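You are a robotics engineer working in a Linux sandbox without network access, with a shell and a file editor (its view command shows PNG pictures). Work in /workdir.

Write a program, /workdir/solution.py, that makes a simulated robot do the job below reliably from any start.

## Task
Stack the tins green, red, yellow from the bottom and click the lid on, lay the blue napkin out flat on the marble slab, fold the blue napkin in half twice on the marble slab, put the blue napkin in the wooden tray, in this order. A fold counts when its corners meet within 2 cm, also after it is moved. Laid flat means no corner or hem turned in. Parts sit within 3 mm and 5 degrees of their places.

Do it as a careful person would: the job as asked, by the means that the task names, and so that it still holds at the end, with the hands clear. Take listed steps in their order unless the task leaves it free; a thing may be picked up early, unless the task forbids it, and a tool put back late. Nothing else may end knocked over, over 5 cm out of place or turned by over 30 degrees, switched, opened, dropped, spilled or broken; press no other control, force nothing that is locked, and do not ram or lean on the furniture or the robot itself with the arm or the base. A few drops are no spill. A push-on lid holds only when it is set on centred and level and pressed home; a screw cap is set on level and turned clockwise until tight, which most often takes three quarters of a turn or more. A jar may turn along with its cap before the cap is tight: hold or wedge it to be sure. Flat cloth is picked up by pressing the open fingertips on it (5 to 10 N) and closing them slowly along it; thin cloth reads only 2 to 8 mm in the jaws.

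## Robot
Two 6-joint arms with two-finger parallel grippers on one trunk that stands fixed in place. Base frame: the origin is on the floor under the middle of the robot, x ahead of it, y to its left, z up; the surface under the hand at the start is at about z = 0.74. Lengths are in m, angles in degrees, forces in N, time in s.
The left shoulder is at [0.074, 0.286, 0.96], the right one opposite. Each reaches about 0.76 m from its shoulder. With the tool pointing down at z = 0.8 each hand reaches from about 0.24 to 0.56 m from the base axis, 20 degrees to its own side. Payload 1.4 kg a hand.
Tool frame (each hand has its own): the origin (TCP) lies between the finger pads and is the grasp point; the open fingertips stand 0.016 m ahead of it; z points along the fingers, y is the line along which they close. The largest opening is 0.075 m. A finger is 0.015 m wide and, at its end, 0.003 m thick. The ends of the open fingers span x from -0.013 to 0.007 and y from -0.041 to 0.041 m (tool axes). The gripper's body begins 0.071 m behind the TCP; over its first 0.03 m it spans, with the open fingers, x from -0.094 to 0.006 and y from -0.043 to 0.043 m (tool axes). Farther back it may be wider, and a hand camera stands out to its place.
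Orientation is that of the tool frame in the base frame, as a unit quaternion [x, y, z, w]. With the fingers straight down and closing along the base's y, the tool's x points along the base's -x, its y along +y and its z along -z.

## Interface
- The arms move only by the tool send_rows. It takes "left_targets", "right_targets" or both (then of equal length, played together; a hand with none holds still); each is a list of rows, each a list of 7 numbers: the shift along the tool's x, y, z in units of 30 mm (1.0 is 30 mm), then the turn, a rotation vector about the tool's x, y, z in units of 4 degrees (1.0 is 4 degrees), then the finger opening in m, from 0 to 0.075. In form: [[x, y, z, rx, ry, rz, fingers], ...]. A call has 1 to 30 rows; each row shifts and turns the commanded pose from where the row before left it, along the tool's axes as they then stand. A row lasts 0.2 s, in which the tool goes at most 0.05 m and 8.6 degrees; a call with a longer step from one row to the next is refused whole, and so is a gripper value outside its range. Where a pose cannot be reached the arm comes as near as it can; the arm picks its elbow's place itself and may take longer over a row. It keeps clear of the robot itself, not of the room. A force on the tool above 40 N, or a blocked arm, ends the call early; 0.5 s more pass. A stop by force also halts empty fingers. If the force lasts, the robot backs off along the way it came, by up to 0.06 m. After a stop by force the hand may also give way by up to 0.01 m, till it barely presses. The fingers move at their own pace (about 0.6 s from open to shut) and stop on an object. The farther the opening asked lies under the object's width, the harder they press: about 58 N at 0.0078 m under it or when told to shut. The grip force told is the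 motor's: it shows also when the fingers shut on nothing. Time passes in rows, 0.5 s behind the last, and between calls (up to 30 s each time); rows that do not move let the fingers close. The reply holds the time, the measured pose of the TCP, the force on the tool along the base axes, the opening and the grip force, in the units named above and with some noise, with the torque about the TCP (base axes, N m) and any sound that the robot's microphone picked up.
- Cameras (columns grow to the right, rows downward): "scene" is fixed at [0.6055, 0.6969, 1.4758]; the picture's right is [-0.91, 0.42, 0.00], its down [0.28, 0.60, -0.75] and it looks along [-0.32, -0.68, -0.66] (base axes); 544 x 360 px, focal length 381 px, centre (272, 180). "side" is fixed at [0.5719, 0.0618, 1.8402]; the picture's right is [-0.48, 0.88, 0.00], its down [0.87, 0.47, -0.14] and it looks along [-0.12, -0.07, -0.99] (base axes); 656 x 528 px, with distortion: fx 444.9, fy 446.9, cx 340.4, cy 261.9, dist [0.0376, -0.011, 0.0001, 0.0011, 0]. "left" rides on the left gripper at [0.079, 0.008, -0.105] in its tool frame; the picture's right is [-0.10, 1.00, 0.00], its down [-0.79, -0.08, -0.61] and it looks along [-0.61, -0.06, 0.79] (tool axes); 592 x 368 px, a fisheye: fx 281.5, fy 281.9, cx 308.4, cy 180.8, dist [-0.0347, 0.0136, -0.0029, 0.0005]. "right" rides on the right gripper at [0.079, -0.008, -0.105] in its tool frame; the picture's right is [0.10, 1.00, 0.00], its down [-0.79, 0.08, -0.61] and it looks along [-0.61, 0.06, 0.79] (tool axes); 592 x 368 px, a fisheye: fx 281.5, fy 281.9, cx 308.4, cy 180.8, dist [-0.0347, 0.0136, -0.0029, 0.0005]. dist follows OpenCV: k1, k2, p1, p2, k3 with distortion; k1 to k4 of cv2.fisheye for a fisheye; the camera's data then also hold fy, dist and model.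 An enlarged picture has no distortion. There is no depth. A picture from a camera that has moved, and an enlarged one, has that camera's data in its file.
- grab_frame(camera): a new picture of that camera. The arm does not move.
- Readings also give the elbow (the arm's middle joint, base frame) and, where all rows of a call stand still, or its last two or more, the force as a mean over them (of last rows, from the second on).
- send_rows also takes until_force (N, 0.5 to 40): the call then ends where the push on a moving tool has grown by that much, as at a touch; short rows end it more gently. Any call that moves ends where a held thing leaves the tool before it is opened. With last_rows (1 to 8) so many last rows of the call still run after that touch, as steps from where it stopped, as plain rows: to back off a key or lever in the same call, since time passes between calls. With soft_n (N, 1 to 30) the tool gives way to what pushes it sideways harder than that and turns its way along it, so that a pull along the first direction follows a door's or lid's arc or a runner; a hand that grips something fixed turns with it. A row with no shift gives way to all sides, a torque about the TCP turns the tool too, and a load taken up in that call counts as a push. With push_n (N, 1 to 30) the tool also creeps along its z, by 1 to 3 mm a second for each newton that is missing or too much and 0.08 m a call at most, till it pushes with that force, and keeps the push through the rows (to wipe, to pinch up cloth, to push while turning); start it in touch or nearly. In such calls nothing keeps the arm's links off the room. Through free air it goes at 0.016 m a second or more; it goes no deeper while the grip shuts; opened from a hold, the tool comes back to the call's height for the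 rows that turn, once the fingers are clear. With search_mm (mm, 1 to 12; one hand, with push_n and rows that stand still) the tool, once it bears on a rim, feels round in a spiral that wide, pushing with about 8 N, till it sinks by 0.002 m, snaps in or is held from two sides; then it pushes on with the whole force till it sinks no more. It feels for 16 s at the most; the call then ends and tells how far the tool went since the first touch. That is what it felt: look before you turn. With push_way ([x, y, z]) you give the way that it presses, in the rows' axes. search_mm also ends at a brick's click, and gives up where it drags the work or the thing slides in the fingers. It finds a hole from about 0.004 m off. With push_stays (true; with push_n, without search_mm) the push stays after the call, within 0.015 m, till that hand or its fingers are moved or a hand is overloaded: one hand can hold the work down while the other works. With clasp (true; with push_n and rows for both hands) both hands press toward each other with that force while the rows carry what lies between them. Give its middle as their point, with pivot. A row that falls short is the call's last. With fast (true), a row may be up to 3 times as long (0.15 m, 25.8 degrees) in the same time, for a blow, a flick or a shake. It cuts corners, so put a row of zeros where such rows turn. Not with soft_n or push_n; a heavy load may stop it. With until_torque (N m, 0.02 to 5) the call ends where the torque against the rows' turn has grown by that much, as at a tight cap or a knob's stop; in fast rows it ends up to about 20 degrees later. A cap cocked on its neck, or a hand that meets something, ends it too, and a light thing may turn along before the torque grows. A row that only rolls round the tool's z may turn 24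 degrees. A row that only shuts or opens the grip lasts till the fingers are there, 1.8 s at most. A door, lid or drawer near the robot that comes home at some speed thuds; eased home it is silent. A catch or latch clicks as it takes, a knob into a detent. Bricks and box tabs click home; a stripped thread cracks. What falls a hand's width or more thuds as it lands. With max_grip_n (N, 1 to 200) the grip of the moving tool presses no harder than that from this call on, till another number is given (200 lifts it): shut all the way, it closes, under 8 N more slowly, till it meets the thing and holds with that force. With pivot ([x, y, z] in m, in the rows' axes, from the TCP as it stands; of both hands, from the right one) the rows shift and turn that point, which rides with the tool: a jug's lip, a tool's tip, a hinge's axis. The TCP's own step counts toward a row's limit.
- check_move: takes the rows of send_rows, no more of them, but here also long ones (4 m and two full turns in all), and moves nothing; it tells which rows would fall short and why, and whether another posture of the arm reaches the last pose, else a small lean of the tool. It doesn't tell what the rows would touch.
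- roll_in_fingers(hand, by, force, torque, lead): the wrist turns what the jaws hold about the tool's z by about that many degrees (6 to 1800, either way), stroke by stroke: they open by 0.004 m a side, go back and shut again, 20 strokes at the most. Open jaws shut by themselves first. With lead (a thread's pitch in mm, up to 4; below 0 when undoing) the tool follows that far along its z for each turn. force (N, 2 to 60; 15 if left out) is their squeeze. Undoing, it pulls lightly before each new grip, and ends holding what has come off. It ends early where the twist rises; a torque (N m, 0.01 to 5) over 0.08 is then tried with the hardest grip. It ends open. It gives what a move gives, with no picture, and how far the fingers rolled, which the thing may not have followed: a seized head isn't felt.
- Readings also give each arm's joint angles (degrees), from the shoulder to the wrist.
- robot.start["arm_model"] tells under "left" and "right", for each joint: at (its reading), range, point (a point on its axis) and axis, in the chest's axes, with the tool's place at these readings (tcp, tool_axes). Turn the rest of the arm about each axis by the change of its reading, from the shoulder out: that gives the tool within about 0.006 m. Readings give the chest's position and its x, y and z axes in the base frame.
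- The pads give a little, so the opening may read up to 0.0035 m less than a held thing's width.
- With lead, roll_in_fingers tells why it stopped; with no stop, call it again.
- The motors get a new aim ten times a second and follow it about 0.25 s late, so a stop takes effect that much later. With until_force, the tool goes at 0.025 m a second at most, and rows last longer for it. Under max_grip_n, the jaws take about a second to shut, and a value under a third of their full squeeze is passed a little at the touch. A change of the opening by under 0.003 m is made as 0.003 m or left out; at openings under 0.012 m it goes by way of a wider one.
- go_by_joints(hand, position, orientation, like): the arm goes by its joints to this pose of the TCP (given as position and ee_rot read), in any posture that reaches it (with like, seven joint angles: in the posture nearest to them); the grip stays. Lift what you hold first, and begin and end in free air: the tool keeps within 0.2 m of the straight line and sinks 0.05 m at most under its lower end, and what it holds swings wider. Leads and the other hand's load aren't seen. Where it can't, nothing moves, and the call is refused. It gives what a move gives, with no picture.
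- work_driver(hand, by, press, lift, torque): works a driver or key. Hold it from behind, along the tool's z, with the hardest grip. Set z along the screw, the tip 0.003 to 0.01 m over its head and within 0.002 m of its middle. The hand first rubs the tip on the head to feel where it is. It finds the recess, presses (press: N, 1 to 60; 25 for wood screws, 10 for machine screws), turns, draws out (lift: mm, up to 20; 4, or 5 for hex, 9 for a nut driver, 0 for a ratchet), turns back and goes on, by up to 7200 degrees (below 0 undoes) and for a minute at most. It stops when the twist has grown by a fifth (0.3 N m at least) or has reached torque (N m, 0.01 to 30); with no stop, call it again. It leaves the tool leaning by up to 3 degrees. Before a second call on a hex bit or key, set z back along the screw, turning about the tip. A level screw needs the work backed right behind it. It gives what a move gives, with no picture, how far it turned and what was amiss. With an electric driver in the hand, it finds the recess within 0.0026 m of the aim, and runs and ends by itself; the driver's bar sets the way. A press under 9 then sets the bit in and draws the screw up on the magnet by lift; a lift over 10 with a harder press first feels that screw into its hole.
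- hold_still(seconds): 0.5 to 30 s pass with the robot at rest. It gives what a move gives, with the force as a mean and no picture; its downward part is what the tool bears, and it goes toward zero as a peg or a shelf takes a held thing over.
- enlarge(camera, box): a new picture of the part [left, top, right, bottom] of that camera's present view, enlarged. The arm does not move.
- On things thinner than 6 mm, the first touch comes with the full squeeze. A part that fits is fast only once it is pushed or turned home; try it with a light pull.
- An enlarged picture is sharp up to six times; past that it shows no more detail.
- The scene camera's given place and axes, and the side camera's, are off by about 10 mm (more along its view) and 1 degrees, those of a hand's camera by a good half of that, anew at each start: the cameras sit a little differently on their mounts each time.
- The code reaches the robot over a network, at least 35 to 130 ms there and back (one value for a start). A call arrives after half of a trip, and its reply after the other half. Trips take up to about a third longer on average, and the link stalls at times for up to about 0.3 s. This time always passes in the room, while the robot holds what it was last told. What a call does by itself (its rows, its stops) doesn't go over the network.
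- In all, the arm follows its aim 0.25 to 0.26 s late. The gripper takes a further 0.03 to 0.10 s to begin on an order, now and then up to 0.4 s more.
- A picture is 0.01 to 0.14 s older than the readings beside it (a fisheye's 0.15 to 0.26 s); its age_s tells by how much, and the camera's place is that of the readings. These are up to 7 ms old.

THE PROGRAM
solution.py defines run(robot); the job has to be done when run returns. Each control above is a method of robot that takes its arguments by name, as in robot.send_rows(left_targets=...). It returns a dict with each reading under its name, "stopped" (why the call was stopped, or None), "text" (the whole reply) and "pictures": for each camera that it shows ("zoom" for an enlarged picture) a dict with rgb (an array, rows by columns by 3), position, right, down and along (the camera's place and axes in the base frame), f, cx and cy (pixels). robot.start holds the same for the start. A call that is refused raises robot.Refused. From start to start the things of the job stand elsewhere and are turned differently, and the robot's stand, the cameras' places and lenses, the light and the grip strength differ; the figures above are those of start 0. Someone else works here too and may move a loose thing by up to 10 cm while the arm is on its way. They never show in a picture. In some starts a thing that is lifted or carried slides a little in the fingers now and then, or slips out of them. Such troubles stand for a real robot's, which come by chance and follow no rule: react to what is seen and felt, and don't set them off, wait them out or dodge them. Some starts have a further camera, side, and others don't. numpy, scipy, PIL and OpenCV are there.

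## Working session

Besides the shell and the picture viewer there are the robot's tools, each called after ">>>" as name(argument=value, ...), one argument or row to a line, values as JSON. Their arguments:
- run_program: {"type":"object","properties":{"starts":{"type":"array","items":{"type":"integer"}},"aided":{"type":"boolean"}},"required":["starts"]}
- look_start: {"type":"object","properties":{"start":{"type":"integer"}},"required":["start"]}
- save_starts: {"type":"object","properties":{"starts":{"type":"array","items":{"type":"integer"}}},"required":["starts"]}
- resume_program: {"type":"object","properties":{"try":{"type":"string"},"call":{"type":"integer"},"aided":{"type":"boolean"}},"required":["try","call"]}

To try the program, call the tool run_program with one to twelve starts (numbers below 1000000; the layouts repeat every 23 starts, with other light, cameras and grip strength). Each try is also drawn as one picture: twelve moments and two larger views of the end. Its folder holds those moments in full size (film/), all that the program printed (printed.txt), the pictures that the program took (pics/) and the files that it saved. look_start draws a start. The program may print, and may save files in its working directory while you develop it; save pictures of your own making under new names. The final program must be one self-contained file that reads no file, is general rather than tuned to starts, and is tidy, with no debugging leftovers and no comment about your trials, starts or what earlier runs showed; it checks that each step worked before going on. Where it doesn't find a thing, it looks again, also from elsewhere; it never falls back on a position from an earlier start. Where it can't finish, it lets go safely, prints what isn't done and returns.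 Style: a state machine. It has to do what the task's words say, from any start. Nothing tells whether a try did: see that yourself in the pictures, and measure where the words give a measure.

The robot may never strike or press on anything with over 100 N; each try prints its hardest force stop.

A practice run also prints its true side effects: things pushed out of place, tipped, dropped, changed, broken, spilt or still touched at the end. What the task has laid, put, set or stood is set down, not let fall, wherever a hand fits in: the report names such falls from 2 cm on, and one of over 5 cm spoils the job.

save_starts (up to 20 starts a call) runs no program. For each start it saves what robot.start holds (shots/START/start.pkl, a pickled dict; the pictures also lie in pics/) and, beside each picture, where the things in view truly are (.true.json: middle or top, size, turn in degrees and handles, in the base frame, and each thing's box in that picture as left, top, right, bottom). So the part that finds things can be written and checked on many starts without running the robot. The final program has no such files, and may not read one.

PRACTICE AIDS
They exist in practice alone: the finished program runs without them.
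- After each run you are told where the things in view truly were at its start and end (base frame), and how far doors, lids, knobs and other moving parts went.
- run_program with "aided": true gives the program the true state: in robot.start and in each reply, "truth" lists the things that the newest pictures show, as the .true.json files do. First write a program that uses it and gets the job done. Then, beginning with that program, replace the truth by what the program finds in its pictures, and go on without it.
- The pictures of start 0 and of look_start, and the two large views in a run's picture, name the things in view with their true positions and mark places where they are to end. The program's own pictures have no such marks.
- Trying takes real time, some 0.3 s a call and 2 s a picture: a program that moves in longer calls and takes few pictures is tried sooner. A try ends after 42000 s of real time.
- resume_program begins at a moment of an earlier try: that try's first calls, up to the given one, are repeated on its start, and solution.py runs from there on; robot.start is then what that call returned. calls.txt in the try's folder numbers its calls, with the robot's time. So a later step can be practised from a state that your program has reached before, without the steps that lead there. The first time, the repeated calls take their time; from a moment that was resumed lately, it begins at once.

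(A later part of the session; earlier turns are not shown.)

```bash
cd /workdir; cat src/c_rig.py
```

```text
# ---------------------------------------------------------------- the arms

# Balls that wrap the hand: x, y, z from the shut fingertips, the share of the opening that adds to y, and the radius.
HAND_BALLS = np.array([[x, side * y, z, side / 2, radius]
                       for x, y, z, radius in [(-0.003, 0.001, -0.012, 0.012), (-0.014, 0.003, -0.042, 0.021),
                                               (-0.015, 0.008, -0.078, 0.025), (-0.07, 0.008, -0.078, 0.025)]
                       for side in (-1, 1)] + [[0.083, 0, -0.128, 0, 0.025], [-0.044, 0, -0.11, 0, 0.05]])
ARM_RADII = np.r_[HAND_BALLS[:, 4], 0.045, 0.045, 0.05, 0.045, 0.045, 0.055, 0.045, 0.045, 0.055]
NO_ARM = np.zeros((len(ARM_RADII), 3))
OPEN_FINGERTIPS = np.array([[0.0064, -0.039, -0.001], [0.0064, 0.039, -0.001]])
FINGER_SHAPE = np.array([[0.009, -0.002, 0.002], [0.009, 0.006, 0.002], [-0.008, -0.002, 0.002],
                         [-0.06, -0.002, -0.085], [0.004, -0.002, -0.085], [0.004, 0.03, -0.085]])
PALM_SHAPE = np.array(list(itertools.product((-0.094, 0.008), (-0.046, 0.046), (-0.08, -0.117))))


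def arms_apart(balls, others):
    squares = np.sum(balls ** 2, -1)[..., None] + np.sum(others ** 2, -1)[..., None, :] - 2 * balls @ np.swapaxes(others, -1, -2)
    return (np.sqrt(np.abs(squares)) - ARM_RADII[:, None] - ARM_RADII).min((-1, -2))


class Arm:
    """One arm: its readings, what it was last told, and how its true pose differs from the read one."""

    # Spreads of the calibrated errors: joint zeros, sag per N m, the camera's mount and the arm's.
    SPREAD = np.r_[np.radians([0.6, 0.6, 0.6, 3, 2.5, 3]), np.radians([0.01, 0.04, 0.04, 0.3, 0.3, 0.3]),
                   [0.008] * 3, np.radians([0.5] * 3), [0.004] * 3, np.radians([0.3, 1.0, 0.1])]
    SAG = np.radians([0, 0.14, 0, 0.35, 0.7, 0])
    PLAY = np.radians(0.12)

    def __init__(self, name, start):
        self.name = name
        chest = pose(np.array(start["chest axes"]).T, start["chest position"])
        self.chain = Chain(start["arm_model"][name], chest)
        self.lens = View(start["pictures"][name])
        self.mount = inverse(self.chain.tool) @ self.lens.frame
        self.errors = np.zeros(len(self.SPREAD))
        self.play = np.zeros(6)
        self.balance = np.ones(3, np.float32)
        self.read(start)
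        self.aim = self.angles
        self.jaw = self.opening

    def read(self, reply):
        axes = Rotation.from_quat(reply[self.name + "_ee_rot"]).as_matrix()
        self.angles = self.chain.solve(pose(axes, reply[self.name + "_position"] + TIP_AHEAD * axes[:, 2]))[0]
        self.opening = float(np.clip(reply[self.name + "_opening"], 0, JAW_OPEN))
        self.squeeze = reply[self.name + "_finger_force"]
        self.force = np.array(reply.get(self.name + "_mean force", reply[self.name + "_wrist_force"]))

    def _bend(self, angles, errors):
        """True minus read joint angles."""
        hand = self.chain.forward(angles) @ np.array([-0.04, 0, -0.12, 1])
        return errors[:6] + (self.SAG + errors[6:12]) * self.chain.torques(angles, hand[..., :3], -10 * UP)

    def _stand(self, errors):
        """How the whole arm is displaced; the readings are about right in the home posture."""
        home = self.chain.forward(self.chain.home + self._bend(self.chain.home, errors))
        return shifted(small_pose(errors[18:]), self.chain.tool[:3, 3]) @ pose(np.eye(3), -home[:3, 3])

    def true_pose(self, angles, errors=None, play=None):
        errors = self.errors if errors is None else errors
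        bent = angles + self._bend(angles, errors) + (self.play if play is None else play)
        return self._stand(errors) @ self.chain.forward(bent)

    def camera_in_hand(self, errors=None):
        errors = self.errors if errors is None else errors
        return self.mount @ small_pose(errors[12:18])

    def solve(self, target):
        """The joint readings at which the hand truly has a pose, and the degrees of room there."""
        angles, room = self.chain.solve(inverse(self._stand(self.errors)) @ target)
        angles = angles - self._bend(angles, self.errors) - self.play
        return angles, np.minimum(self.chain.solve(self.chain.forward(angles))[1], room + 2)

    @property
    def pose(self):
        return self.true_pose(self.angles)

    @property
    def tip(self):
        return self.pose[:3, 3]

    def outward(self, point):
        return bearing(point - self.chain.foot)

    def distance(self, point):
        return norm(level(point - self.chain.foot))

    def balls(self, angles, opening=None):
        """The middles of balls with ARM_RADII that wrap the arm, from the fingertips to the shoulder."""
        points, axes = self.chain.joints(angles)
        shoulder, elbow, knuckle, wrist = np.moveaxis(points[..., 1:5, :], -2, 0)
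        motor = wrist - 0.06 * self.chain.signs[4] * axes[..., 4, :]
        limbs = np.stack([motor, wrist, *np.linspace(knuckle, elbow, 4), *np.linspace(elbow, shoulder, 4)[1:]], -2)
        hand = HAND_BALLS[:, :3] + HAND_BALLS[:, 3:4] * [0, self.opening if opening is None else opening, 0]
        return np.concatenate([apply(self.true_pose(angles), hand), limbs], -2)


class Rig:
    """Both arms with their cameras, and what they have to keep clear of."""

    def __init__(self, robot):
        self.robot = robot
        self.arms = self.left, self.right = [Arm(name, robot.start) for name in HANDS]
        self.slab = None
        self.posts = {"mast": (2 * UP, 0.04)}
        self.sounds = ""
        self.random = np.random.default_rng(0)

    def other(self, arm):
        return self.right if arm is self.left else self.left

    def nearer(self, point):
        return min(self.arms, key=lambda arm: arm.distance(point))

    @property
    def table(self):
        return TABLE_HEIGHT if self.slab is None else self.slab.centre[2] - SLAB_THICKNESS

    def on_surface(self, points):
        return at_height(points, self.table + SLAB_THICKNESS * (self.slab.beyond(level(points)) < 0))

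    # ------------------------------------------------------------ keeping clear

    def clearance(self, arm, angles, opening=JAW_OPEN, ignore=(), other_balls=None):
        """The least distance of the arm from the table, the robot and the upright things in posts."""
        balls, other = arm.balls(angles, opening), self.other(arm)
        others = other.balls(other.angles) if other_balls is None else other_balls
        hand, both_radii = slice(len(HAND_BALLS)), ARM_RADII[:, None] + ARM_RADII
        trunk_edge = arm.chain.foot + [0.11, 0, -0.05]
        gaps = [(balls[..., 4:, 2] - ARM_RADII[4:]).min(-1) - self.table,
                arms_apart(balls, others),
                (norm(balls[..., hand, None, :] - balls[..., None, -3:, :]) - both_radii[hand, -3:]).min((-1, -2)) - 0.015,
                (norm(np.maximum(balls - trunk_edge, 0)[..., ::2]) - ARM_RADII)[..., :-3].min(-1)]
        for name, (top, radius) in self.posts.items():
            if name not in ignore:
                beside, above = norm(level(balls - top)) - radius, balls[..., 2] - top[2]
                gaps.append((np.hypot(np.maximum(beside, 0), np.maximum(above, 0)) - ARM_RADII).min(-1))
        return np.min(gaps, axis=0)

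    def strain(self, arm, targets, opening, ignore=(), other_balls=None):
        """A cost for poses: small in easy reach, infinite out of reach or too close to something."""
        angles, room = arm.solve(targets)
        clear = self.clearance(arm, angles, opening, ignore, other_balls)
        cost = np.maximum(12 - room, 0) / 12 + np.maximum(0.025 - clear, 0) / 0.025
        return np.where((room > 2) & (clear > 0.004), cost, np.inf)

    @staticmethod
    def cheapest_route(arm, options, costs, start):
        """Picks one pose from each row of options so that costs and joint travel are least; returns poses and cost."""
        totals, previous, choices = np.zeros(1), arm.solve(start)[0][None], []
        for angles, cost in zip(arm.solve(options)[0], costs):
            ways = totals + 10 * cdist(angles, previous, "sqeuclidean")
            totals, previous = ways.min(1) + cost, angles
            choices.append(ways.argmin(1))
        picks = [totals.argmin()]
        for choice in choices[:0:-1]:
            picks.insert(0, choice[picks[0]])
        return options[np.arange(len(options)), picks], totals.min()

    # ------------------------------------------------------------ moving

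    def note(self, reply):
        for arm in self.arms:
            arm.read(reply)
        self.sounds += " ".join(line for line in reply["text"].splitlines() if line.startswith("heard"))

    def wait(self, seconds=0.5):
        self.note(self.robot.hold_still(seconds=seconds))

    def send(self, tracks, jaws=None):
        """Plays one list of joint aims per arm, a row each."""
        rows = {}
        for arm, track in tracks.items():
            poses = arm.chain.forward(np.array([arm.aim, *track])) @ pose(np.eye(3), -TIP_AHEAD * UP)
            steps = inverse(poses[:-1]) @ poses[1:]
            openings = np.broadcast_to((jaws or {}).get(arm, arm.jaw), len(track))
            rows[arm] = np.c_[steps[:, :3, 3] / 0.03, np.degrees(rotvec_of(steps[:, :3, :3])) / 4, openings]
        for first in range(0, len(track), 30):
            reply = self.robot.send_rows(**{arm.name + "_targets": rows[arm][first:first + 30].tolist() for arm in rows})
            self.note(reply)
            for arm, track in tracks.items():
                arm.aim, arm.jaw = track[:first + 30][-1], rows[arm][:first + 30][-1, 6]
            if reply["stopped"] or "out of reach" in reply["text"]:
                for arm in tracks:
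                    arm.aim = arm.angles
                raise Setback(f"the arm was stopped: {reply['stopped'] or 'out of reach'}")

    def swing(self, goals, pace=0.045):
        """Moves arms straight in joint space."""
        count = 1
        while True:
            tracks = {arm: np.linspace(arm.aim, goal, count + 1) for arm, goal in goals.items()}
            steps = [gap(arm.chain.forward(track[:-1]), arm.chain.forward(track[1:])) for arm, track in tracks.items()]
            excess = max(max(way.max() / pace, angle.max() / 8) for way, angle in steps)
            if excess <= 1:
                return self.send({arm: track[1:] for arm, track in tracks.items()})
            count = int(np.ceil(count * excess))

    def follow(self, routes, pace=0.03):
        """Moves hands together along straight lines through lists of poses; pace is in metres a row."""
        routes = {arm: np.array([arm.pose, *route]) for arm, route in routes.items()}
        needs = [np.maximum(way / pace, angle / 7) for way, angle in (gap(r[:-1], r[1:]) for r in routes.values())]
        counts = np.maximum(np.ceil(np.max(needs, axis=0)), 1).astype(int)
        tracks = {}
        for arm, route in routes.items():
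            poses = np.concatenate([blend(a, b, np.arange(1, n + 1) / n) for a, b, n in zip(route, route[1:], counts)])
            angles, room = arm.solve(poses)
            if room.min() < -12:
                raise Setback(f"the {arm.name} arm cannot follow its way")
            tracks[arm] = np.clip(angles, *arm.chain.limits.T)
        self.send(tracks)

    def go(self, arm, target, pace=0.03):
        self.follow({arm: [target]}, pace)

    def travel(self, arm, target, opening=JAW_OPEN):
        """Takes an empty hand to a pose, by a detour if something is in the way."""
        goal, widest = arm.solve(target)[0], max(opening, arm.opening)
        arm.jaw = opening
        need = min(0.025, self.clearance(arm, np.array([arm.angles, goal]), widest).min() - 0.003)
        if self.clearance(arm, np.linspace(arm.angles, goal, 25), widest).min() < need:
            middle = (arm.angles + goal) / 2
            vias = middle + self.random.normal(size=(200, 6)) * np.linspace(0.1, 0.6, 200)[:, None]
            vias = vias[arm.chain.solve(arm.chain.forward(vias))[1] > 3]
            ways = np.concatenate([np.linspace(arm.angles, vias, 14), np.linspace(vias, goal, 14)])
            clear = self.clearance(arm, ways, widest).min(0)
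            if clear.max() < min(need, 0.003):
                raise Setback(f"no free way for the {arm.name} arm")
            self.swing({arm: vias[np.argmax(np.minimum(clear, need) - 0.002 * norm(vias - middle))]})
        self.swing({arm: goal})

    def settle(self, targets, within=0.001, tries=8):
        """Nudges the aims until the joints' friction and sag no longer keep the hands off their poses."""
        for _ in range(tries):
            aims = {}
            for arm, target in targets.items():
                way, angle = gap(arm.pose, target)
                if way > within or angle > 1.0:
                    aims[arm] = arm.aim + np.clip(arm.solve(target)[0] - arm.angles, -0.03, 0.03)
            if not aims:
                break
            self.swing(aims)

    def press(self, forces, rows=2):
        """Shifts the aims so that the soft joints add these forces at the fingertips."""
        self.send({arm: np.linspace(arm.aim, arm.aim + arm.chain.torques(arm.angles, arm.tip, force) / JOINT_STIFFNESS, rows + 1)[1:]
                   for arm, force in forces.items()})

    def set_jaws(self, openings):
        self.send({arm: [arm.aim] for arm in openings}, openings)

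    def rest_pose(self, arm):
        side = np.sign(arm.chain.foot[1])
        return hand_pose(at_height(arm.chain.foot + 0.27 * heading(0.7 * side), 1.03), 0.7 * side, 0.4)

    def rest(self, arm):
        if gap(arm.pose, self.rest_pose(arm))[0] > 0.03:
            self.travel(arm, self.rest_pose(arm))

    # ------------------------------------------------------------ looking

    def sight(self, arm, poses, points):
        """Which points the camera would see, past its open fingers and the other arm, from hand poses."""
        cameras = poses @ arm.camera_in_hand()
        local = apply(inverse(cameras), points)
        across, down = np.moveaxis(local[..., :2] / np.maximum(local[..., 2:], 1e-3), -1, 0)
        past_fingers = (down < -0.16 + 0.7 * np.clip(np.abs(across) - 0.35, 0, 0.6)) | ((np.abs(across) < 0.18) & (down < 0.2))
        other = self.other(arm)
        eyes = cameras[..., None, :3, 3]
        balls = other.balls(other.angles) - eyes
        rays = unit(points - eyes)
        along = np.maximum(rays @ np.swapaxes(balls, -1, -2), 0)
        past_arm = (norm(balls)[..., None, :] ** 2 - along ** 2 > ARM_RADII ** 2)[..., 2:].all(-1)
        return past_fingers & past_arm & (np.abs(across) < 1.0) & (down > -1.05)

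    def lookouts(self, arm, middle, heights, count=6000):
        """Reachable, clear hand poses around a point, and their joint angles."""
        random = self.random.uniform
        swing = arm.outward(middle) + random(-0.7, 0.7, count)
        tips = at_height(arm.chain.foot + random(0.15, 0.62, (count, 1)) * heading(swing), self.table + random(*heights, count))
        poses = hand_pose(tips, swing + random(-1.8, 1.8, count), random(0, 0.9, count), swing + random(-1.2, 1.2, count))
        poses = poses[(arm.chain.solve(poses)[1] > 7) & (tips[:, 0] > 0.24) & (np.abs(swing) < 1.2)]
        angles = arm.solve(poses)[0]
        clear = self.clearance(arm, angles) > 0.03
        return poses[clear], angles[clear]

    def go_look(self, arm, points, away_from=None):
        """Takes an open hand to where its camera looks steeply on the points, and returns that view."""
        middle = points.mean(0)
        poses, angles = self.lookouts(arm, middle, (0.14, 0.45))
        eyes = (poses @ arm.camera_in_hand())[:, :3, 3]
        score = (4 * self.sight(arm, poses, points).mean(1) + 2 * unit(eyes[:, None] - points)[..., 2].mean(1)
                 - 0.05 * np.abs(angles - arm.angles).max(1))
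        if away_from is not None:
            score += 3 * np.minimum(norm(eyes - away_from), 0.2)
        self.travel(arm, poses[score.argmax()])
        return self.look(arm, points)

    def snapshot(self, arm, points):
        """An enlarged picture from a hand's camera that takes in the points, with the robot masked out."""
        self.wait()
        lens = arm.lens
        lens.frame = arm.pose @ arm.camera_in_hand()
        pixels = np.clip(lens.project(points), [60, 0], lens.size - [60, 0])
        low = np.minimum(pixels.min(0), lens.size - 100)
        box = np.r_[low, np.maximum(pixels.max(0), low + [100, 40])]
        view = View(self.robot.enlarge(camera=arm.name, box=[int(v) for v in box])["pictures"]["zoom"])
        view.frame = lens.frame
        view.rgb *= arm.balance
        view.cover(apply(arm.pose, PALM_SHAPE))
        for side in (-1, 1):
            view.cover(apply(arm.pose, (FINGER_SHAPE + [0, arm.opening / 2, 0]) * [1, side, 1]))
        other = self.other(arm)
        for middle, radius in zip(other.balls(other.angles), ARM_RADII):
            view.cover(middle + ring(0, radius) @ turn_onto(UP, middle - view.eye).T)
        return view

    def register(self, arm, view, spread, doubts):
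        """Corrects a view's pose, and the arm's play with it, by the slab's edges; returns those edges."""
        def camera(play):
            return arm.true_pose(arm.angles, play=play) @ arm.camera_in_hand()

        for doubt in doubts:
            edges = slab_edges(view, self.slab, doubt)
            arm.play = least_squares(lambda play: np.r_[edge_misfit(camera(play), edges, self.slab), play / spread],
                                     np.zeros(6), loss="soft_l1", x_scale=0.01).x
            view.frame = camera(arm.play)
        return edges

    def look(self, arm, points):
        arm.play = np.zeros(6)
        view = self.snapshot(arm, points)
        self.register(arm, view, Arm.PLAY, [0.02])
        return view

    # ------------------------------------------------------------ calibrating

    def locate_slab(self):
        """Finds the slab roughly, from the hands' present places or else from others."""
        for swing in (None, 0.0, -0.6, 0.6):
            if swing is not None:
                self.swing({arm: arm.solve(hand_pose(at_height(arm.chain.foot + 0.27 * heading(swing), 1.0), swing, 0.25))[0]
                            for arm in self.arms})
            cameras = HANDS + ("scene",)
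            views = [View(self.robot.grab_frame(camera=name)["pictures"][name]) for name in cameras]
            score, slab = max((find_slab(view) for view in views), key=lambda found: found[0])
            if score > 0.45:
                self.slab = slab
                return
        raise Setback("the marble slab is not in sight")

    def measure_fingertips(self, arm):
        """Holds the open fingers in front of the slab and returns the rays to their tips."""
        poses, angles = self.lookouts(arm, self.slab.centre, (0.12, 0.2))
        eyes = (poses @ arm.camera_in_hand())[:, None, :3, 3]
        rays = unit(apply(poses, OPEN_FINGERTIPS) - eyes)
        behind = eyes + rays * (self.slab.centre[2] - eyes[..., 2:]) / np.minimum(rays[..., 2:], -0.01)
        order = np.argsort(self.slab.beyond(behind).max(1) + 0.02 * np.abs(angles - arm.angles).max(1))
        for choice in order[:40:10]:
            self.travel(arm, poses[choice])
            tips = apply(arm.pose, OPEN_FINGERTIPS)
            view = self.snapshot(arm, apply(arm.pose, ring(0, 0.058)))
            rays = find_fingertips(view, view.project(tips))
            if rays is not None:
                return rays
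        raise Setback(f"the {arm.name} fingertips cannot be made out")

    def sight_slab(self, arm, count=10):
        """Views the slab from postures that differ much; returns joint angles, view and edge rays for each."""
        outline = self.slab.outline(8)
        poses, angles = self.lookouts(arm, self.slab.centre, (0.12, 0.35))
        seen = self.sight(arm, poses, outline).mean(1)
        good = seen >= min(0.6, np.percentile(seen, 90))
        poses, angles, chosen = poses[good], angles[good], [seen[good].argmax()]
        weights = np.array([2, 2, 1.5, 2, 2, 0.7])
        while len(chosen) < count:
            chosen.append(norm((angles[:, None] - angles[chosen]) * weights).min(1).argmax())
        sightings = []
        while chosen:
            nearest = min(chosen, key=lambda i: np.abs(angles[i] - arm.angles).max())
            chosen.remove(nearest)
            self.travel(arm, poses[nearest])
            view = self.snapshot(arm, Square(self.slab.centre, self.slab.yaw, SLAB_SIDE + 0.08).outline(4))
            edges = self.register(arm, view, 0.06, [0.13, 0.05, 0.012])
            arm.play = np.zeros(6)
            if len(set(edges[:, 0])) >= 3:
                sightings.append((arm.angles, view, edges))
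        if len(sightings) < 6:
            raise Setback(f"the {arm.name} camera saw too little of the slab")
        return list(zip(*sightings))

    def calibrate(self):
        """Fits both arms' errors and the slab's place to views of the slab and of the fingertips."""
        angles, views, edges, tips = {}, {}, {}, {}
        for arm in self.arms:
            self.rest(self.other(arm))
            angles[arm], views[arm], edges[arm] = self.sight_slab(arm)
            tips[arm] = self.measure_fingertips(arm)
        spread = np.r_[0.05, 0.05, 0.003, 0.1, Arm.SPREAD, Arm.SPREAD]

        def unpack(values):
            values = values * spread
            slab = Square(self.slab.centre + values[:3], self.slab.yaw + values[3], SLAB_SIDE)
            return slab, dict(zip(self.arms, values[4:].reshape(2, -1)))

        def cameras(arm, errors):
            return arm.true_pose(np.array(angles[arm]), errors[arm]) @ arm.camera_in_hand(errors[arm])

        def misfit(values):
            slab, errors = unpack(values)
            parts = [values]
            for arm in self.arms:
                rays = unit(apply(inverse(arm.camera_in_hand(errors[arm])), OPEN_FINGERTIPS))
                parts.append((rays - tips[arm]).ravel() / 0.002)
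                parts += [edge_misfit(camera, seen, slab) / 2 for camera, seen in zip(cameras(arm, errors), edges[arm])]
            return np.concatenate(parts)

        values = np.zeros(len(spread))
        for doubt in (0.015, 0.006, 0.004):
            values = least_squares(misfit, values, loss="soft_l1", max_nfev=25, ftol=1e-4).x
            slab, errors = unpack(values)
            for arm in self.arms:
                for view, camera in zip(views[arm], cameras(arm, errors)):
                    view.frame = camera
                edges[arm] = [slab_edges(view, slab, doubt) for view in views[arm]]
        if np.median(np.abs(misfit(values))) > 0.7 or min(sum(map(len, edges[arm])) for arm in self.arms) < 500:
            raise Setback("the views of the slab do not agree")
        self.slab = slab
        for arm in self.arms:
            arm.errors = errors[arm]
            arm.balance = arm.balance * white_balance(views[arm], slab)
```

```bash
cd /workdir; cat src/e_cloth.py src/f_job.py dev/x.sh dev/hooks.py dev/jobhooks.py dev/clothhooks.py exp/common.py dev/lib.py
```

```text
# ---------------------------------------------------------------- handling cloth

@dataclass
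class Bite:
    """Where a hand pinches the cloth, the bearing along which its jaws close, and the points it then goes through."""
    point: np.ndarray
    closing: float
    way: list


class ClothHands:
    """Pinching cloth up, carrying it and letting it go, with one hand or both."""

    def __init__(self, rig):
        self.rig = rig

    # ------------------------------------------------------------ planning

    def pinch_options(self, arm, bite, twist, keenness):
        """The cheapest hand poses for a bite that is to be turned by twist, with both fingertips level, and their costs."""
        rolls, tilts = np.radians(combinations(np.arange(-112, 113, 8), np.arange(-42, 46, 6)))
        yaws = arm.outward(bite.point) + rolls
        lowest_edge = np.clip(0.05 * tilts, -0.008, 0.006)[:, None] * [1, 0, 0]
        poses = hand_pose(bite.point, yaws, tilts) @ pose(np.eye(3), -lowest_edge)
        overturn = np.maximum(np.abs(yaws + twist - arm.outward(bite.way[-1])) - 1.85, 0)
        costs = (sum(self.rig.strain(arm, shifted(poses, lift * UP), 0.04, other_balls=NO_ARM) for lift in (0, 0.035))
                 + keenness * (wrap(yaws + np.pi / 2 - bite.closing, np.pi) ** 2 + overturn ** 2) + tilts ** 2 + 0.02 * rolls ** 2)
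        cheapest = np.argsort(costs)[:100]
        return poses[cheapest], costs[cheapest]

    def plan_pinches(self, bites, twist=0.0, keenness=3.0):
        """A pose for each hand's bite, and their cost."""
        poses, costs = zip(*(self.pinch_options(arm, bite, twist, keenness) for arm, bite in bites.items()))
        total = costs[0]
        if len(bites) == 2:
            first, second = (arm.balls(arm.solve(options)[0], 0.04) for arm, options in zip(bites, poses))
            apart = arms_apart(first[:, None], second)
            total = costs[0][:, None] + costs[1] + np.where(apart > 0.012, np.maximum(1 - apart / 0.04, 0), np.inf)
        picks = np.unravel_index(total.argmin(), total.shape)
        return {arm: options[pick] for arm, options, pick in zip(bites, poses, picks)}, total.min()

    def nearest_route(self, arm, start, wishes, other_balls):
        """Hand poses at the wished places, turned no more than reach and room demand, least of all at the end."""
        rolls, outward, sideways = np.radians(combinations(np.arange(-60, 61, 15), np.arange(-45, 91, 15), np.arange(-45, 46, 15)))
        bearings = arm.outward(wishes[:, None, :3, 3])
        leans = outward[:, None] * heading(bearings - np.pi / 2) + sideways[:, None] * heading(bearings)
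        options = pose(turn(leans) @ yawed(rolls) @ wishes[:, None, :3, :3], wishes[:, None, :3, 3])
        weights = 0.5 + 8 * np.linspace(0, 1, len(wishes))[:, None] ** 8
        costs = 3 * self.rig.strain(arm, options, 0.025, other_balls=other_balls) + weights * (norm(leans) ** 2 + 2 * rolls ** 2)
        return self.rig.cheapest_route(arm, options, costs, start)

    def plan_carry(self, starts, ways, twist=0.0, lean=0.0):
        """Routes through each hand's points, and their cost; the hands turn by twist and end leaning into the last leg."""
        ways = {arm: np.array([starts[arm][:3, 3], *way]) for arm, way in ways.items()}
        legs = np.diff(list(ways.values()), axis=1)
        counts = np.ceil(norm(legs).max(0) / 0.04).astype(int)
        shares = np.linspace(0, 1, counts.sum() + 1)[1:]
        lean_axis = np.cross(UP, unit(level(legs[:, -1].sum(0))))
        turns = turn(lean * shares[:, None] ** 2 * lean_axis) @ yawed(twist * np.minimum(2 * shares, 1))
        wishes = {arm: pose(turns @ starts[arm][:3, :3],
                            np.concatenate([np.linspace(a, b, n + 1)[1:] for a, b, n in zip(way, way[1:], counts)]))
                  for arm, way in ways.items()}
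        plans = []
        for order in itertools.permutations(ways):
            routes, total = dict(wishes), 0.0
            for arm in order:
                other = self.rig.other(arm)
                balls = other.balls(other.solve(routes[other])[0], 0.025)[:, None] if other in routes else None
                routes[arm], cost = self.nearest_route(arm, starts[arm], wishes[arm], balls)
                total += cost
            plans.append((routes, total / len(shares)))
        return min(plans, key=lambda plan: plan[1])

    # ------------------------------------------------------------ doing

    @staticmethod
    def holds_cloth(arm):
        return 0.0008 < arm.opening < 0.02

    def pinch(self, poses, width, force):
        """Takes hold of the cloth with each hand; one that comes up empty tries again, wider and harder."""
        for arm, target in poses.items():
            self.rig.travel(arm, shifted(target, 0.035 * UP - 0.025 * target[:3, 2]), width)
        for extra in range(3):
            self.draw_together(poses, width + 0.008 * extra, force + 2 * extra)
            poses = {arm: target for arm, target in poses.items() if not self.holds_cloth(arm)}
            if not poses:
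                return
            self.rig.follow({arm: [shifted(target, 0.02 * UP)] for arm, target in poses.items()}, 0.01)
        raise Setback("the cloth did not come up between the fingers")

    def draw_together(self, poses, width, force):
        """Presses the open fingertips on the cloth and closes them slowly."""
        rig = self.rig
        rig.set_jaws(dict.fromkeys(poses, width))
        over = {arm: shifted(target, 0.006 * UP) for arm, target in poses.items()}
        rig.follow({arm: [shifted(target, 0.025 * UP), target] for arm, target in over.items()}, 0.015)
        rig.settle(over, 0.0012, 4)
        relaxed = {arm: arm.aim for arm in poses}
        rig.press({arm: -(force + 1.5) * UP for arm in poses}, 3)
        openings = np.r_[np.arange(width, 0.005, -0.004), 0]
        with contextlib.suppress(Setback):
            rig.send({arm: [arm.aim] * len(openings) for arm in poses}, dict.fromkeys(poses, openings))
        rig.set_jaws(dict.fromkeys(poses, 0.0))
        rig.swing(relaxed, 0.01)

    def release(self, arms):
        rig = self.rig
        rig.set_jaws(dict.fromkeys(arms, 0.025))
        rig.follow({arm: [shifted(arm.pose, -0.035 * arm.pose[:3, 2]), shifted(arm.pose, 0.02 * UP - 0.05 * arm.pose[:3, 2])]
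                    for arm in arms}, 0.012)

    def smooth(self, arm, point, outward):
        """Pins the cloth at a point with one fingertip while the other sweeps outward just above it."""
        rig = self.rig
        start = self.plan_pinches({arm: Bite(point + 0.03 * outward, bearing(outward), [point])})[0][arm]
        start = shifted(start, 0.005 * UP - 0.03 * outward)
        outward = start[:3, 1] * np.sign(start[:3, 1] @ outward)
        start[:3, :3] = turn_onto(outward, outward + 0.05 * UP) @ start[:3, :3]
        rig.travel(arm, shifted(start, 0.04 * UP), 0.004)
        rig.go(arm, start, 0.015)
        rig.settle({arm: start}, 0.0015, 3)
        rig.press({arm: -6 * UP})
        openings = np.linspace(0.011, JAW_OPEN, 12)
        track = arm.solve(shifted(start, openings[:, None] / 2 * (outward + 0.05 * UP)))[0]
        rig.send({arm: track + arm.aim - arm.solve(start)[0]}, {arm: openings})
        rig.go(arm, shifted(arm.pose, 0.05 * UP), 0.015)


# ---------------------------------------------------------------- the job

class Job:
    """The state machine: each state is a method that returns the name of the next one."""

    def __init__(self, robot):
        self.rig = Rig(robot)
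        self.tiffin = Tiffin(self.rig)
        self.state = "calibrate"
        self.visits = collections.Counter()

    def calibrate(self):
        self.rig.locate_slab()
        self.rig.calibrate()
        return "find_parts"

    def find_parts(self):
        if self.tiffin.next is None:
            return "find_napkin"
        self.tiffin.survey()
        return "move_part"

    def move_part(self):
        self.tiffin.move_next()
        return "move_part" if self.tiffin.next else "find_napkin"

    def find_napkin(self):
        for arm in self.rig.arms:
            self.rig.rest(arm)
        return "done"

    def make_safe(self):
        self.tiffin.put_back()

    def step(self):
        try:
            self.state = getattr(self, self.state)()
        except (Setback, self.rig.robot.Refused) as setback:
            self.note(setback)
            self.state = {"calibrate": "calibrate", "find_napkin": "done"}.get(self.state, "find_parts")
            with contextlib.suppress(Setback, self.rig.robot.Refused):
                self.make_safe()

    def note(self, setback):
        pass

    def run(self):
        while self.state != "done" and self.visits[self.state] < (12 if self.state == "move_part" else 5):
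            self.visits[self.state] += 1
            self.step()


def run(robot):
    Job(robot).run()
#!/bin/bash
cd /workdir; dev/mkexp.sh src/*.py dev/hooks.py dev/jobhooks.py dev/clothhooks.py "$@"


# ================================================================ DEV HOOKS
import pickle, time, os, traceback, copy
np.set_printoptions(precision=4, suppress=True, linewidth=180)
_lf = open('log.txt', 'a') if '/runs/' in os.getcwd() else None
class Spy:
    def __init__(s, robot, n=0):
        s._r=robot; s.n=n; s.start=robot.start; s.Refused=robot.Refused; s.truth={}; s.t=robot.start.get('time',0); s.see(robot.start); s.t0=time.time(); print(time.strftime('%H:%M:%S'),file=_lf)
    def see(s,r):
        for t in r.get('truth') or []: s.truth[t['name']]=t
        s.t=r.get('time',s.t); s.last=r
    def __getattr__(s, name):
        f=getattr(s._r,name)
        def call(**k):
            s.n+=1; r=f(**k); s.see(r)
            extra=[l for l in r['text'].splitlines() if not l.startswith(('time','left_','right_','chest','taken')) and 'f, cx' not in l and 'joints allow' not in l]
            if extra or r['stopped']: log('  REPLY',name,r['stopped'],extra,r.get('left_joint angles'),r.get('right_joint angles'))
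            return r
        return call
SPY=None; SHOTS=[]
def log(*a): print(f'[{SPY.n} {SPY.t:.0f}s {time.time()-SPY.t0:.0f}r]' if SPY else '',*a,file=_lf,flush=True)
def keep(view,tag='',**k):
    v=copy.copy(view); v.rgb=view.rgb.clip(0,255).astype(np.uint8)
    os.makedirs('v',exist_ok=True); pickle.dump(dict(view=v.__dict__,tag=tag,n=SPY.n,truth=copy.deepcopy(SPY.truth),**k),open(f'v/{SPY.n:04d}.pkl','wb'))
def _wrap(cls,name,after):
    f=getattr(cls,name)
    def g(self,*a,**k):
        r=f(self,*a,**k); after(self,r,*a,**k); return r
    setattr(cls,name,g)
_keep=lambda rig,v,arm,*a,**k: keep(v,arm.name,hand=arm.pose,opening=arm.opening,slab=rig.slab.__dict__)
_wrap(Rig,'snapshot',_keep); _wrap(Rig,'look',_keep)
_FIX={}
def fixed(cam,c,r,tag=''):
    if cam not in _FIX: _FIX[cam]=View(SPY.grab_frame(camera=cam)['pictures'][cam])
    v=_FIX[cam]; px=v.project(np.array(c)+r*np.r_[np.eye(3),-np.eye(3)])
    box=np.clip(np.r_[px.min(0),px.max(0)],0,np.r_[v.size,v.size]).round().astype(int).tolist()
    try: keep(View(SPY.enlarge(camera=cam,box=box)['pictures']['zoom']),cam+' '+str(tag))
    except SPY.Refused as e: log('refused',e)
def tru(n): return [t for k,t in SPY.truth.items() if n in k][0]
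def rel(a,b):
    try: return ((np.array(tru(a)['centre'])-tru(b)['centre'])*1e3).round(1),tru(a)['tilt']
    except Exception: return ''
def _cg(t,v): h=t.held; log('  grip',t.load,(t.grip[:3,3]*1e3).round(1),'tilt',np.degrees(h[:2,2]).round(1),'open',t.carrier.opening)
_wrap(Tiffin,'check_grip',_cg)
_wrap(Tiffin,'plan',lambda t,r,n:log('PLAN',n,r[0].name,r[2]))
_wrap(Tiffin,'aim_at_stack',lambda t,r:log('  aimed',rel(t.load,t.stack[-1]),((t.held[:3,3]-t.places[t.stack[-1]])*1e3).round(1)))
_wrap(Tiffin,'refind',lambda t,r,a,n:log('  refind',n,r[:3,3],np.degrees(r[:2,2]).round(1)))
Job.note=lambda j,e:log('SETBACK',j.state,repr(e),[f.name for f in traceback.extract_tb(e.__traceback__) if f.name!='g'][1:])
def checkpoint(job):
    r=job.rig.robot; job.rig.robot=None; os.makedirs('ck',exist_ok=True)
    class P(pickle.Pickler):
        def persistent_id(s,o): return o.__name__ if isinstance(o,type) and globals().get(o.__name__) is o and o.__module__==Job.__module__ else None
    with open(f'ck/{SPY.n:04d}.pkl','wb') as f: P(f).dump((job,SPY.truth))
    job.rig.robot=r
def restore(robot,run,n):
    global SPY
    class U(pickle.Unpickler):
        def persistent_load(s,name): return globals()[name]
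    job,truth=U(open(f'/workdir/runs/{run}/ck/{n:04d}.pkl','rb')).load()
    SPY=job.rig.robot=Spy(robot,n); SPY.truth={**truth,**SPY.truth}
    return job
_wrap(Job,'step',lambda j,r:(log('STATE ->',j.state),checkpoint(j)))
RESUME=None
def main(job): job.run()
def run(robot):
    global SPY
    if RESUME: job=restore(robot,*RESUME)
    else: SPY=Spy(robot); job=Job(SPY)
    try: main(job)
    except Exception: log(traceback.format_exc())
    log('END')
def quick(robot,run,n,base=0):
    job=restore(robot,run,n); SPY.n=base
    for a in job.rig.arms: a.read(robot.start); a.aim=a.angles; a.jaw=a.opening if a.opening>0.008 else 0.0
    return job
def nap(tag=''):
    t=tru('blue napkin'); c=np.array(t['own_corners']); log('NAP',tag,(c*1e3).round().astype(int).tolist(),'open',t['lies_open'],'top',t['top_z'],'jaws',[round(SPY.last[h+'_opening']*1e3,1) for h in HANDS if h+'_opening' in SPY.last]); return c
def desc(p): return f"yaw {np.degrees(bearing(-(turn_onto(p[:3, 2], -UP) @ p[:3, 0]))):.0f} z {p[:3,2].round(2)}"
def close_up(rig,arm,r=0.06): rig.snapshot(arm,ring(arm.tip,r))
def script(f,*ck):
    global run
    def run(robot):
        job=quick(robot,*ck)
        try: f(job,job.rig,ClothHands(job.rig))
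        except Exception: log(traceback.format_exc())
        log('END')
_wrap(ClothHands,'draw_together',lambda h,r,p,w,f:log('  drawn',w,f,[(a.name,a.opening,((a.tip-q[:3,3])*1e3).round().tolist()) for a,q in p.items()]))
ex,ey=np.eye(3)[:2]
def sc(rig,c=None): fixed('scene',rig.slab.centre+0.03*UP if c is None else c,0.2)
def done(rig,H,arms,at=None):
    at=rig.slab.centre if at is None else at
    H.release(arms); nap('released')
    for a in rig.arms: rig.rest(a)
    fixed('side',at,0.2); sc(rig,at); return at_height(nap(),rig.slab.centre[2])
def midfold(rig,H,pts,end,d,width,force,run=0.30,hang=0.165):
    # pts: arm->point ; end: middle of fold line at the end ; d: drag direction
    arms=list(pts); p=np.array(list(pts.values())); m=p.mean(0); line=bearing(p[0]-p[1]); tw=wrap(bearing(d)+np.pi/2-line,np.pi)
    def at(c,z,t): return c+z*UP+(p-m)@yawed(t).T
    s=end-run*d
    W=np.array([at(m,0.08,0),at((m+s)/2,hang+0.01,tw/2),at(s,hang,tw),at(end-0.19*d,0.11,tw),at(end-0.08*d,0.04,tw),at(end,0.03,tw)])
    bites={a:Bite(p[i],line+np.pi/2,W[:,i]) for i,a in enumerate(arms)}
    P,c1=H.plan_pinches(bites,tw); routes,c2=H.plan_carry(P,{a:b.way for a,b in bites.items()},tw,0.9); log([desc(q) for q in P.values()],c1,[desc(r[-1]) for r in routes.values()],c2)
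    H.pinch(P,width,force); nap('pinched')
    k=int(np.argmin(norm(routes[arms[0]][:,:3,3]-W[2,0])))+1
    rig.follow({a:r[:k] for a,r in routes.items()},0.02); nap('hung'); sc(rig,s+0.08*UP)
    rig.follow({a:r[k:] for a,r in routes.items()},0.02); nap('laid')
    return done(rig,H,arms)
def flipfold(rig,H,hems,goals,d,bite,width,force,hrel=0.025,lean=0.9,short=0.012):
    t=np.array([0.1,0.25,0.5,0.75,0.9,1])[:,None]; hz=np.array([0.04,0.085,0.125,0.085,0.045,hrel])[:,None]
    bites={}
    for a in hems:
        p=hems[a]+(bite-width/2)*d; g=goals[a]-(bite+short)*d
        bites[a]=Bite(p,bearing(d),p+t*(g-p)+hz*UP)
    P,c1=H.plan_pinches(bites); routes,c2=H.plan_carry(P,{a:b.way for a,b in bites.items()},0,lean); log([desc(q) for q in P.values()],c1,[desc(r[-1]) for r in routes.values()],c2)
    H.pinch(P,width,force); nap('pinched')
    rig.follow({a:r[:7] for a,r in routes.items()},0.02); sc(rig)
    rig.follow({a:r[7:] for a,r in routes.items()},0.02); nap('carried'); log([a.tip for a in P])
    for a in P: close_up(rig,a,0.09)
    return done(rig,H,list(P))
import sys,glob,pickle,os
sys.path.insert(0,'/workdir/dev')
from mont import *
for _f in sorted(glob.glob('/workdir/src/*.py')): exec(compile(open(_f).read(),_f,'exec'))
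np.set_printoptions(precision=4, suppress=True, linewidth=180)
def lv(f):
    d=pickle.load(open(f,'rb')); v=View.__new__(View); v.__dict__=d['view']; v.rgb=v.rgb.astype(np.float32); d['v']=v
    if 'slab' in d: d['slab']=Square(**d['slab'])
    return d
def rundir(r): return sorted(glob.glob(f'/workdir/runs/{r}')+glob.glob(f'/workdir/runs/{r}_*'))[0]
def views(r,lo=0,hi=99999): return [lv(f) for f in sorted(glob.glob(rundir(r)+'/v/*.pkl')) if lo<=int(os.path.basename(f)[:4])<=hi]
def u8(a): return np.ascontiguousarray(np.clip(a,0,255).astype(np.uint8))
def ck(run,n=None):
    class U(pickle.Unpickler):
        def persistent_load(s,name): return globals()[name]
    fs=sorted(glob.glob(rundir(run)+'/ck/*.pkl'))
    return U(open(fs[-1] if n is None else f'{rundir(run)}/ck/{n:04d}.pkl','rb')).load()
import json
def things(s): 
    T={}
    for f in glob.glob(f'/workdir/shots/{s}/pics/*.true.json'): T.update({t['name']:t for t in json.load(open(f))['things']})
    return T
class FakeRobot:
    def __init__(s,n): s.start=load(n)
def fake(n):
    rig=Rig(FakeRobot(n)); T=things(n); rig.slab=Square(np.array(T['marble slab']['top']),0.0,SLAB_SIDE)
    g=np.array(T['green tiffin tin']['centre']); rig.posts['lid']=(at_height(g,0.871),0.045); rig.posts['knob']=(at_height(g,0.888),0.013)
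    return rig,T
```

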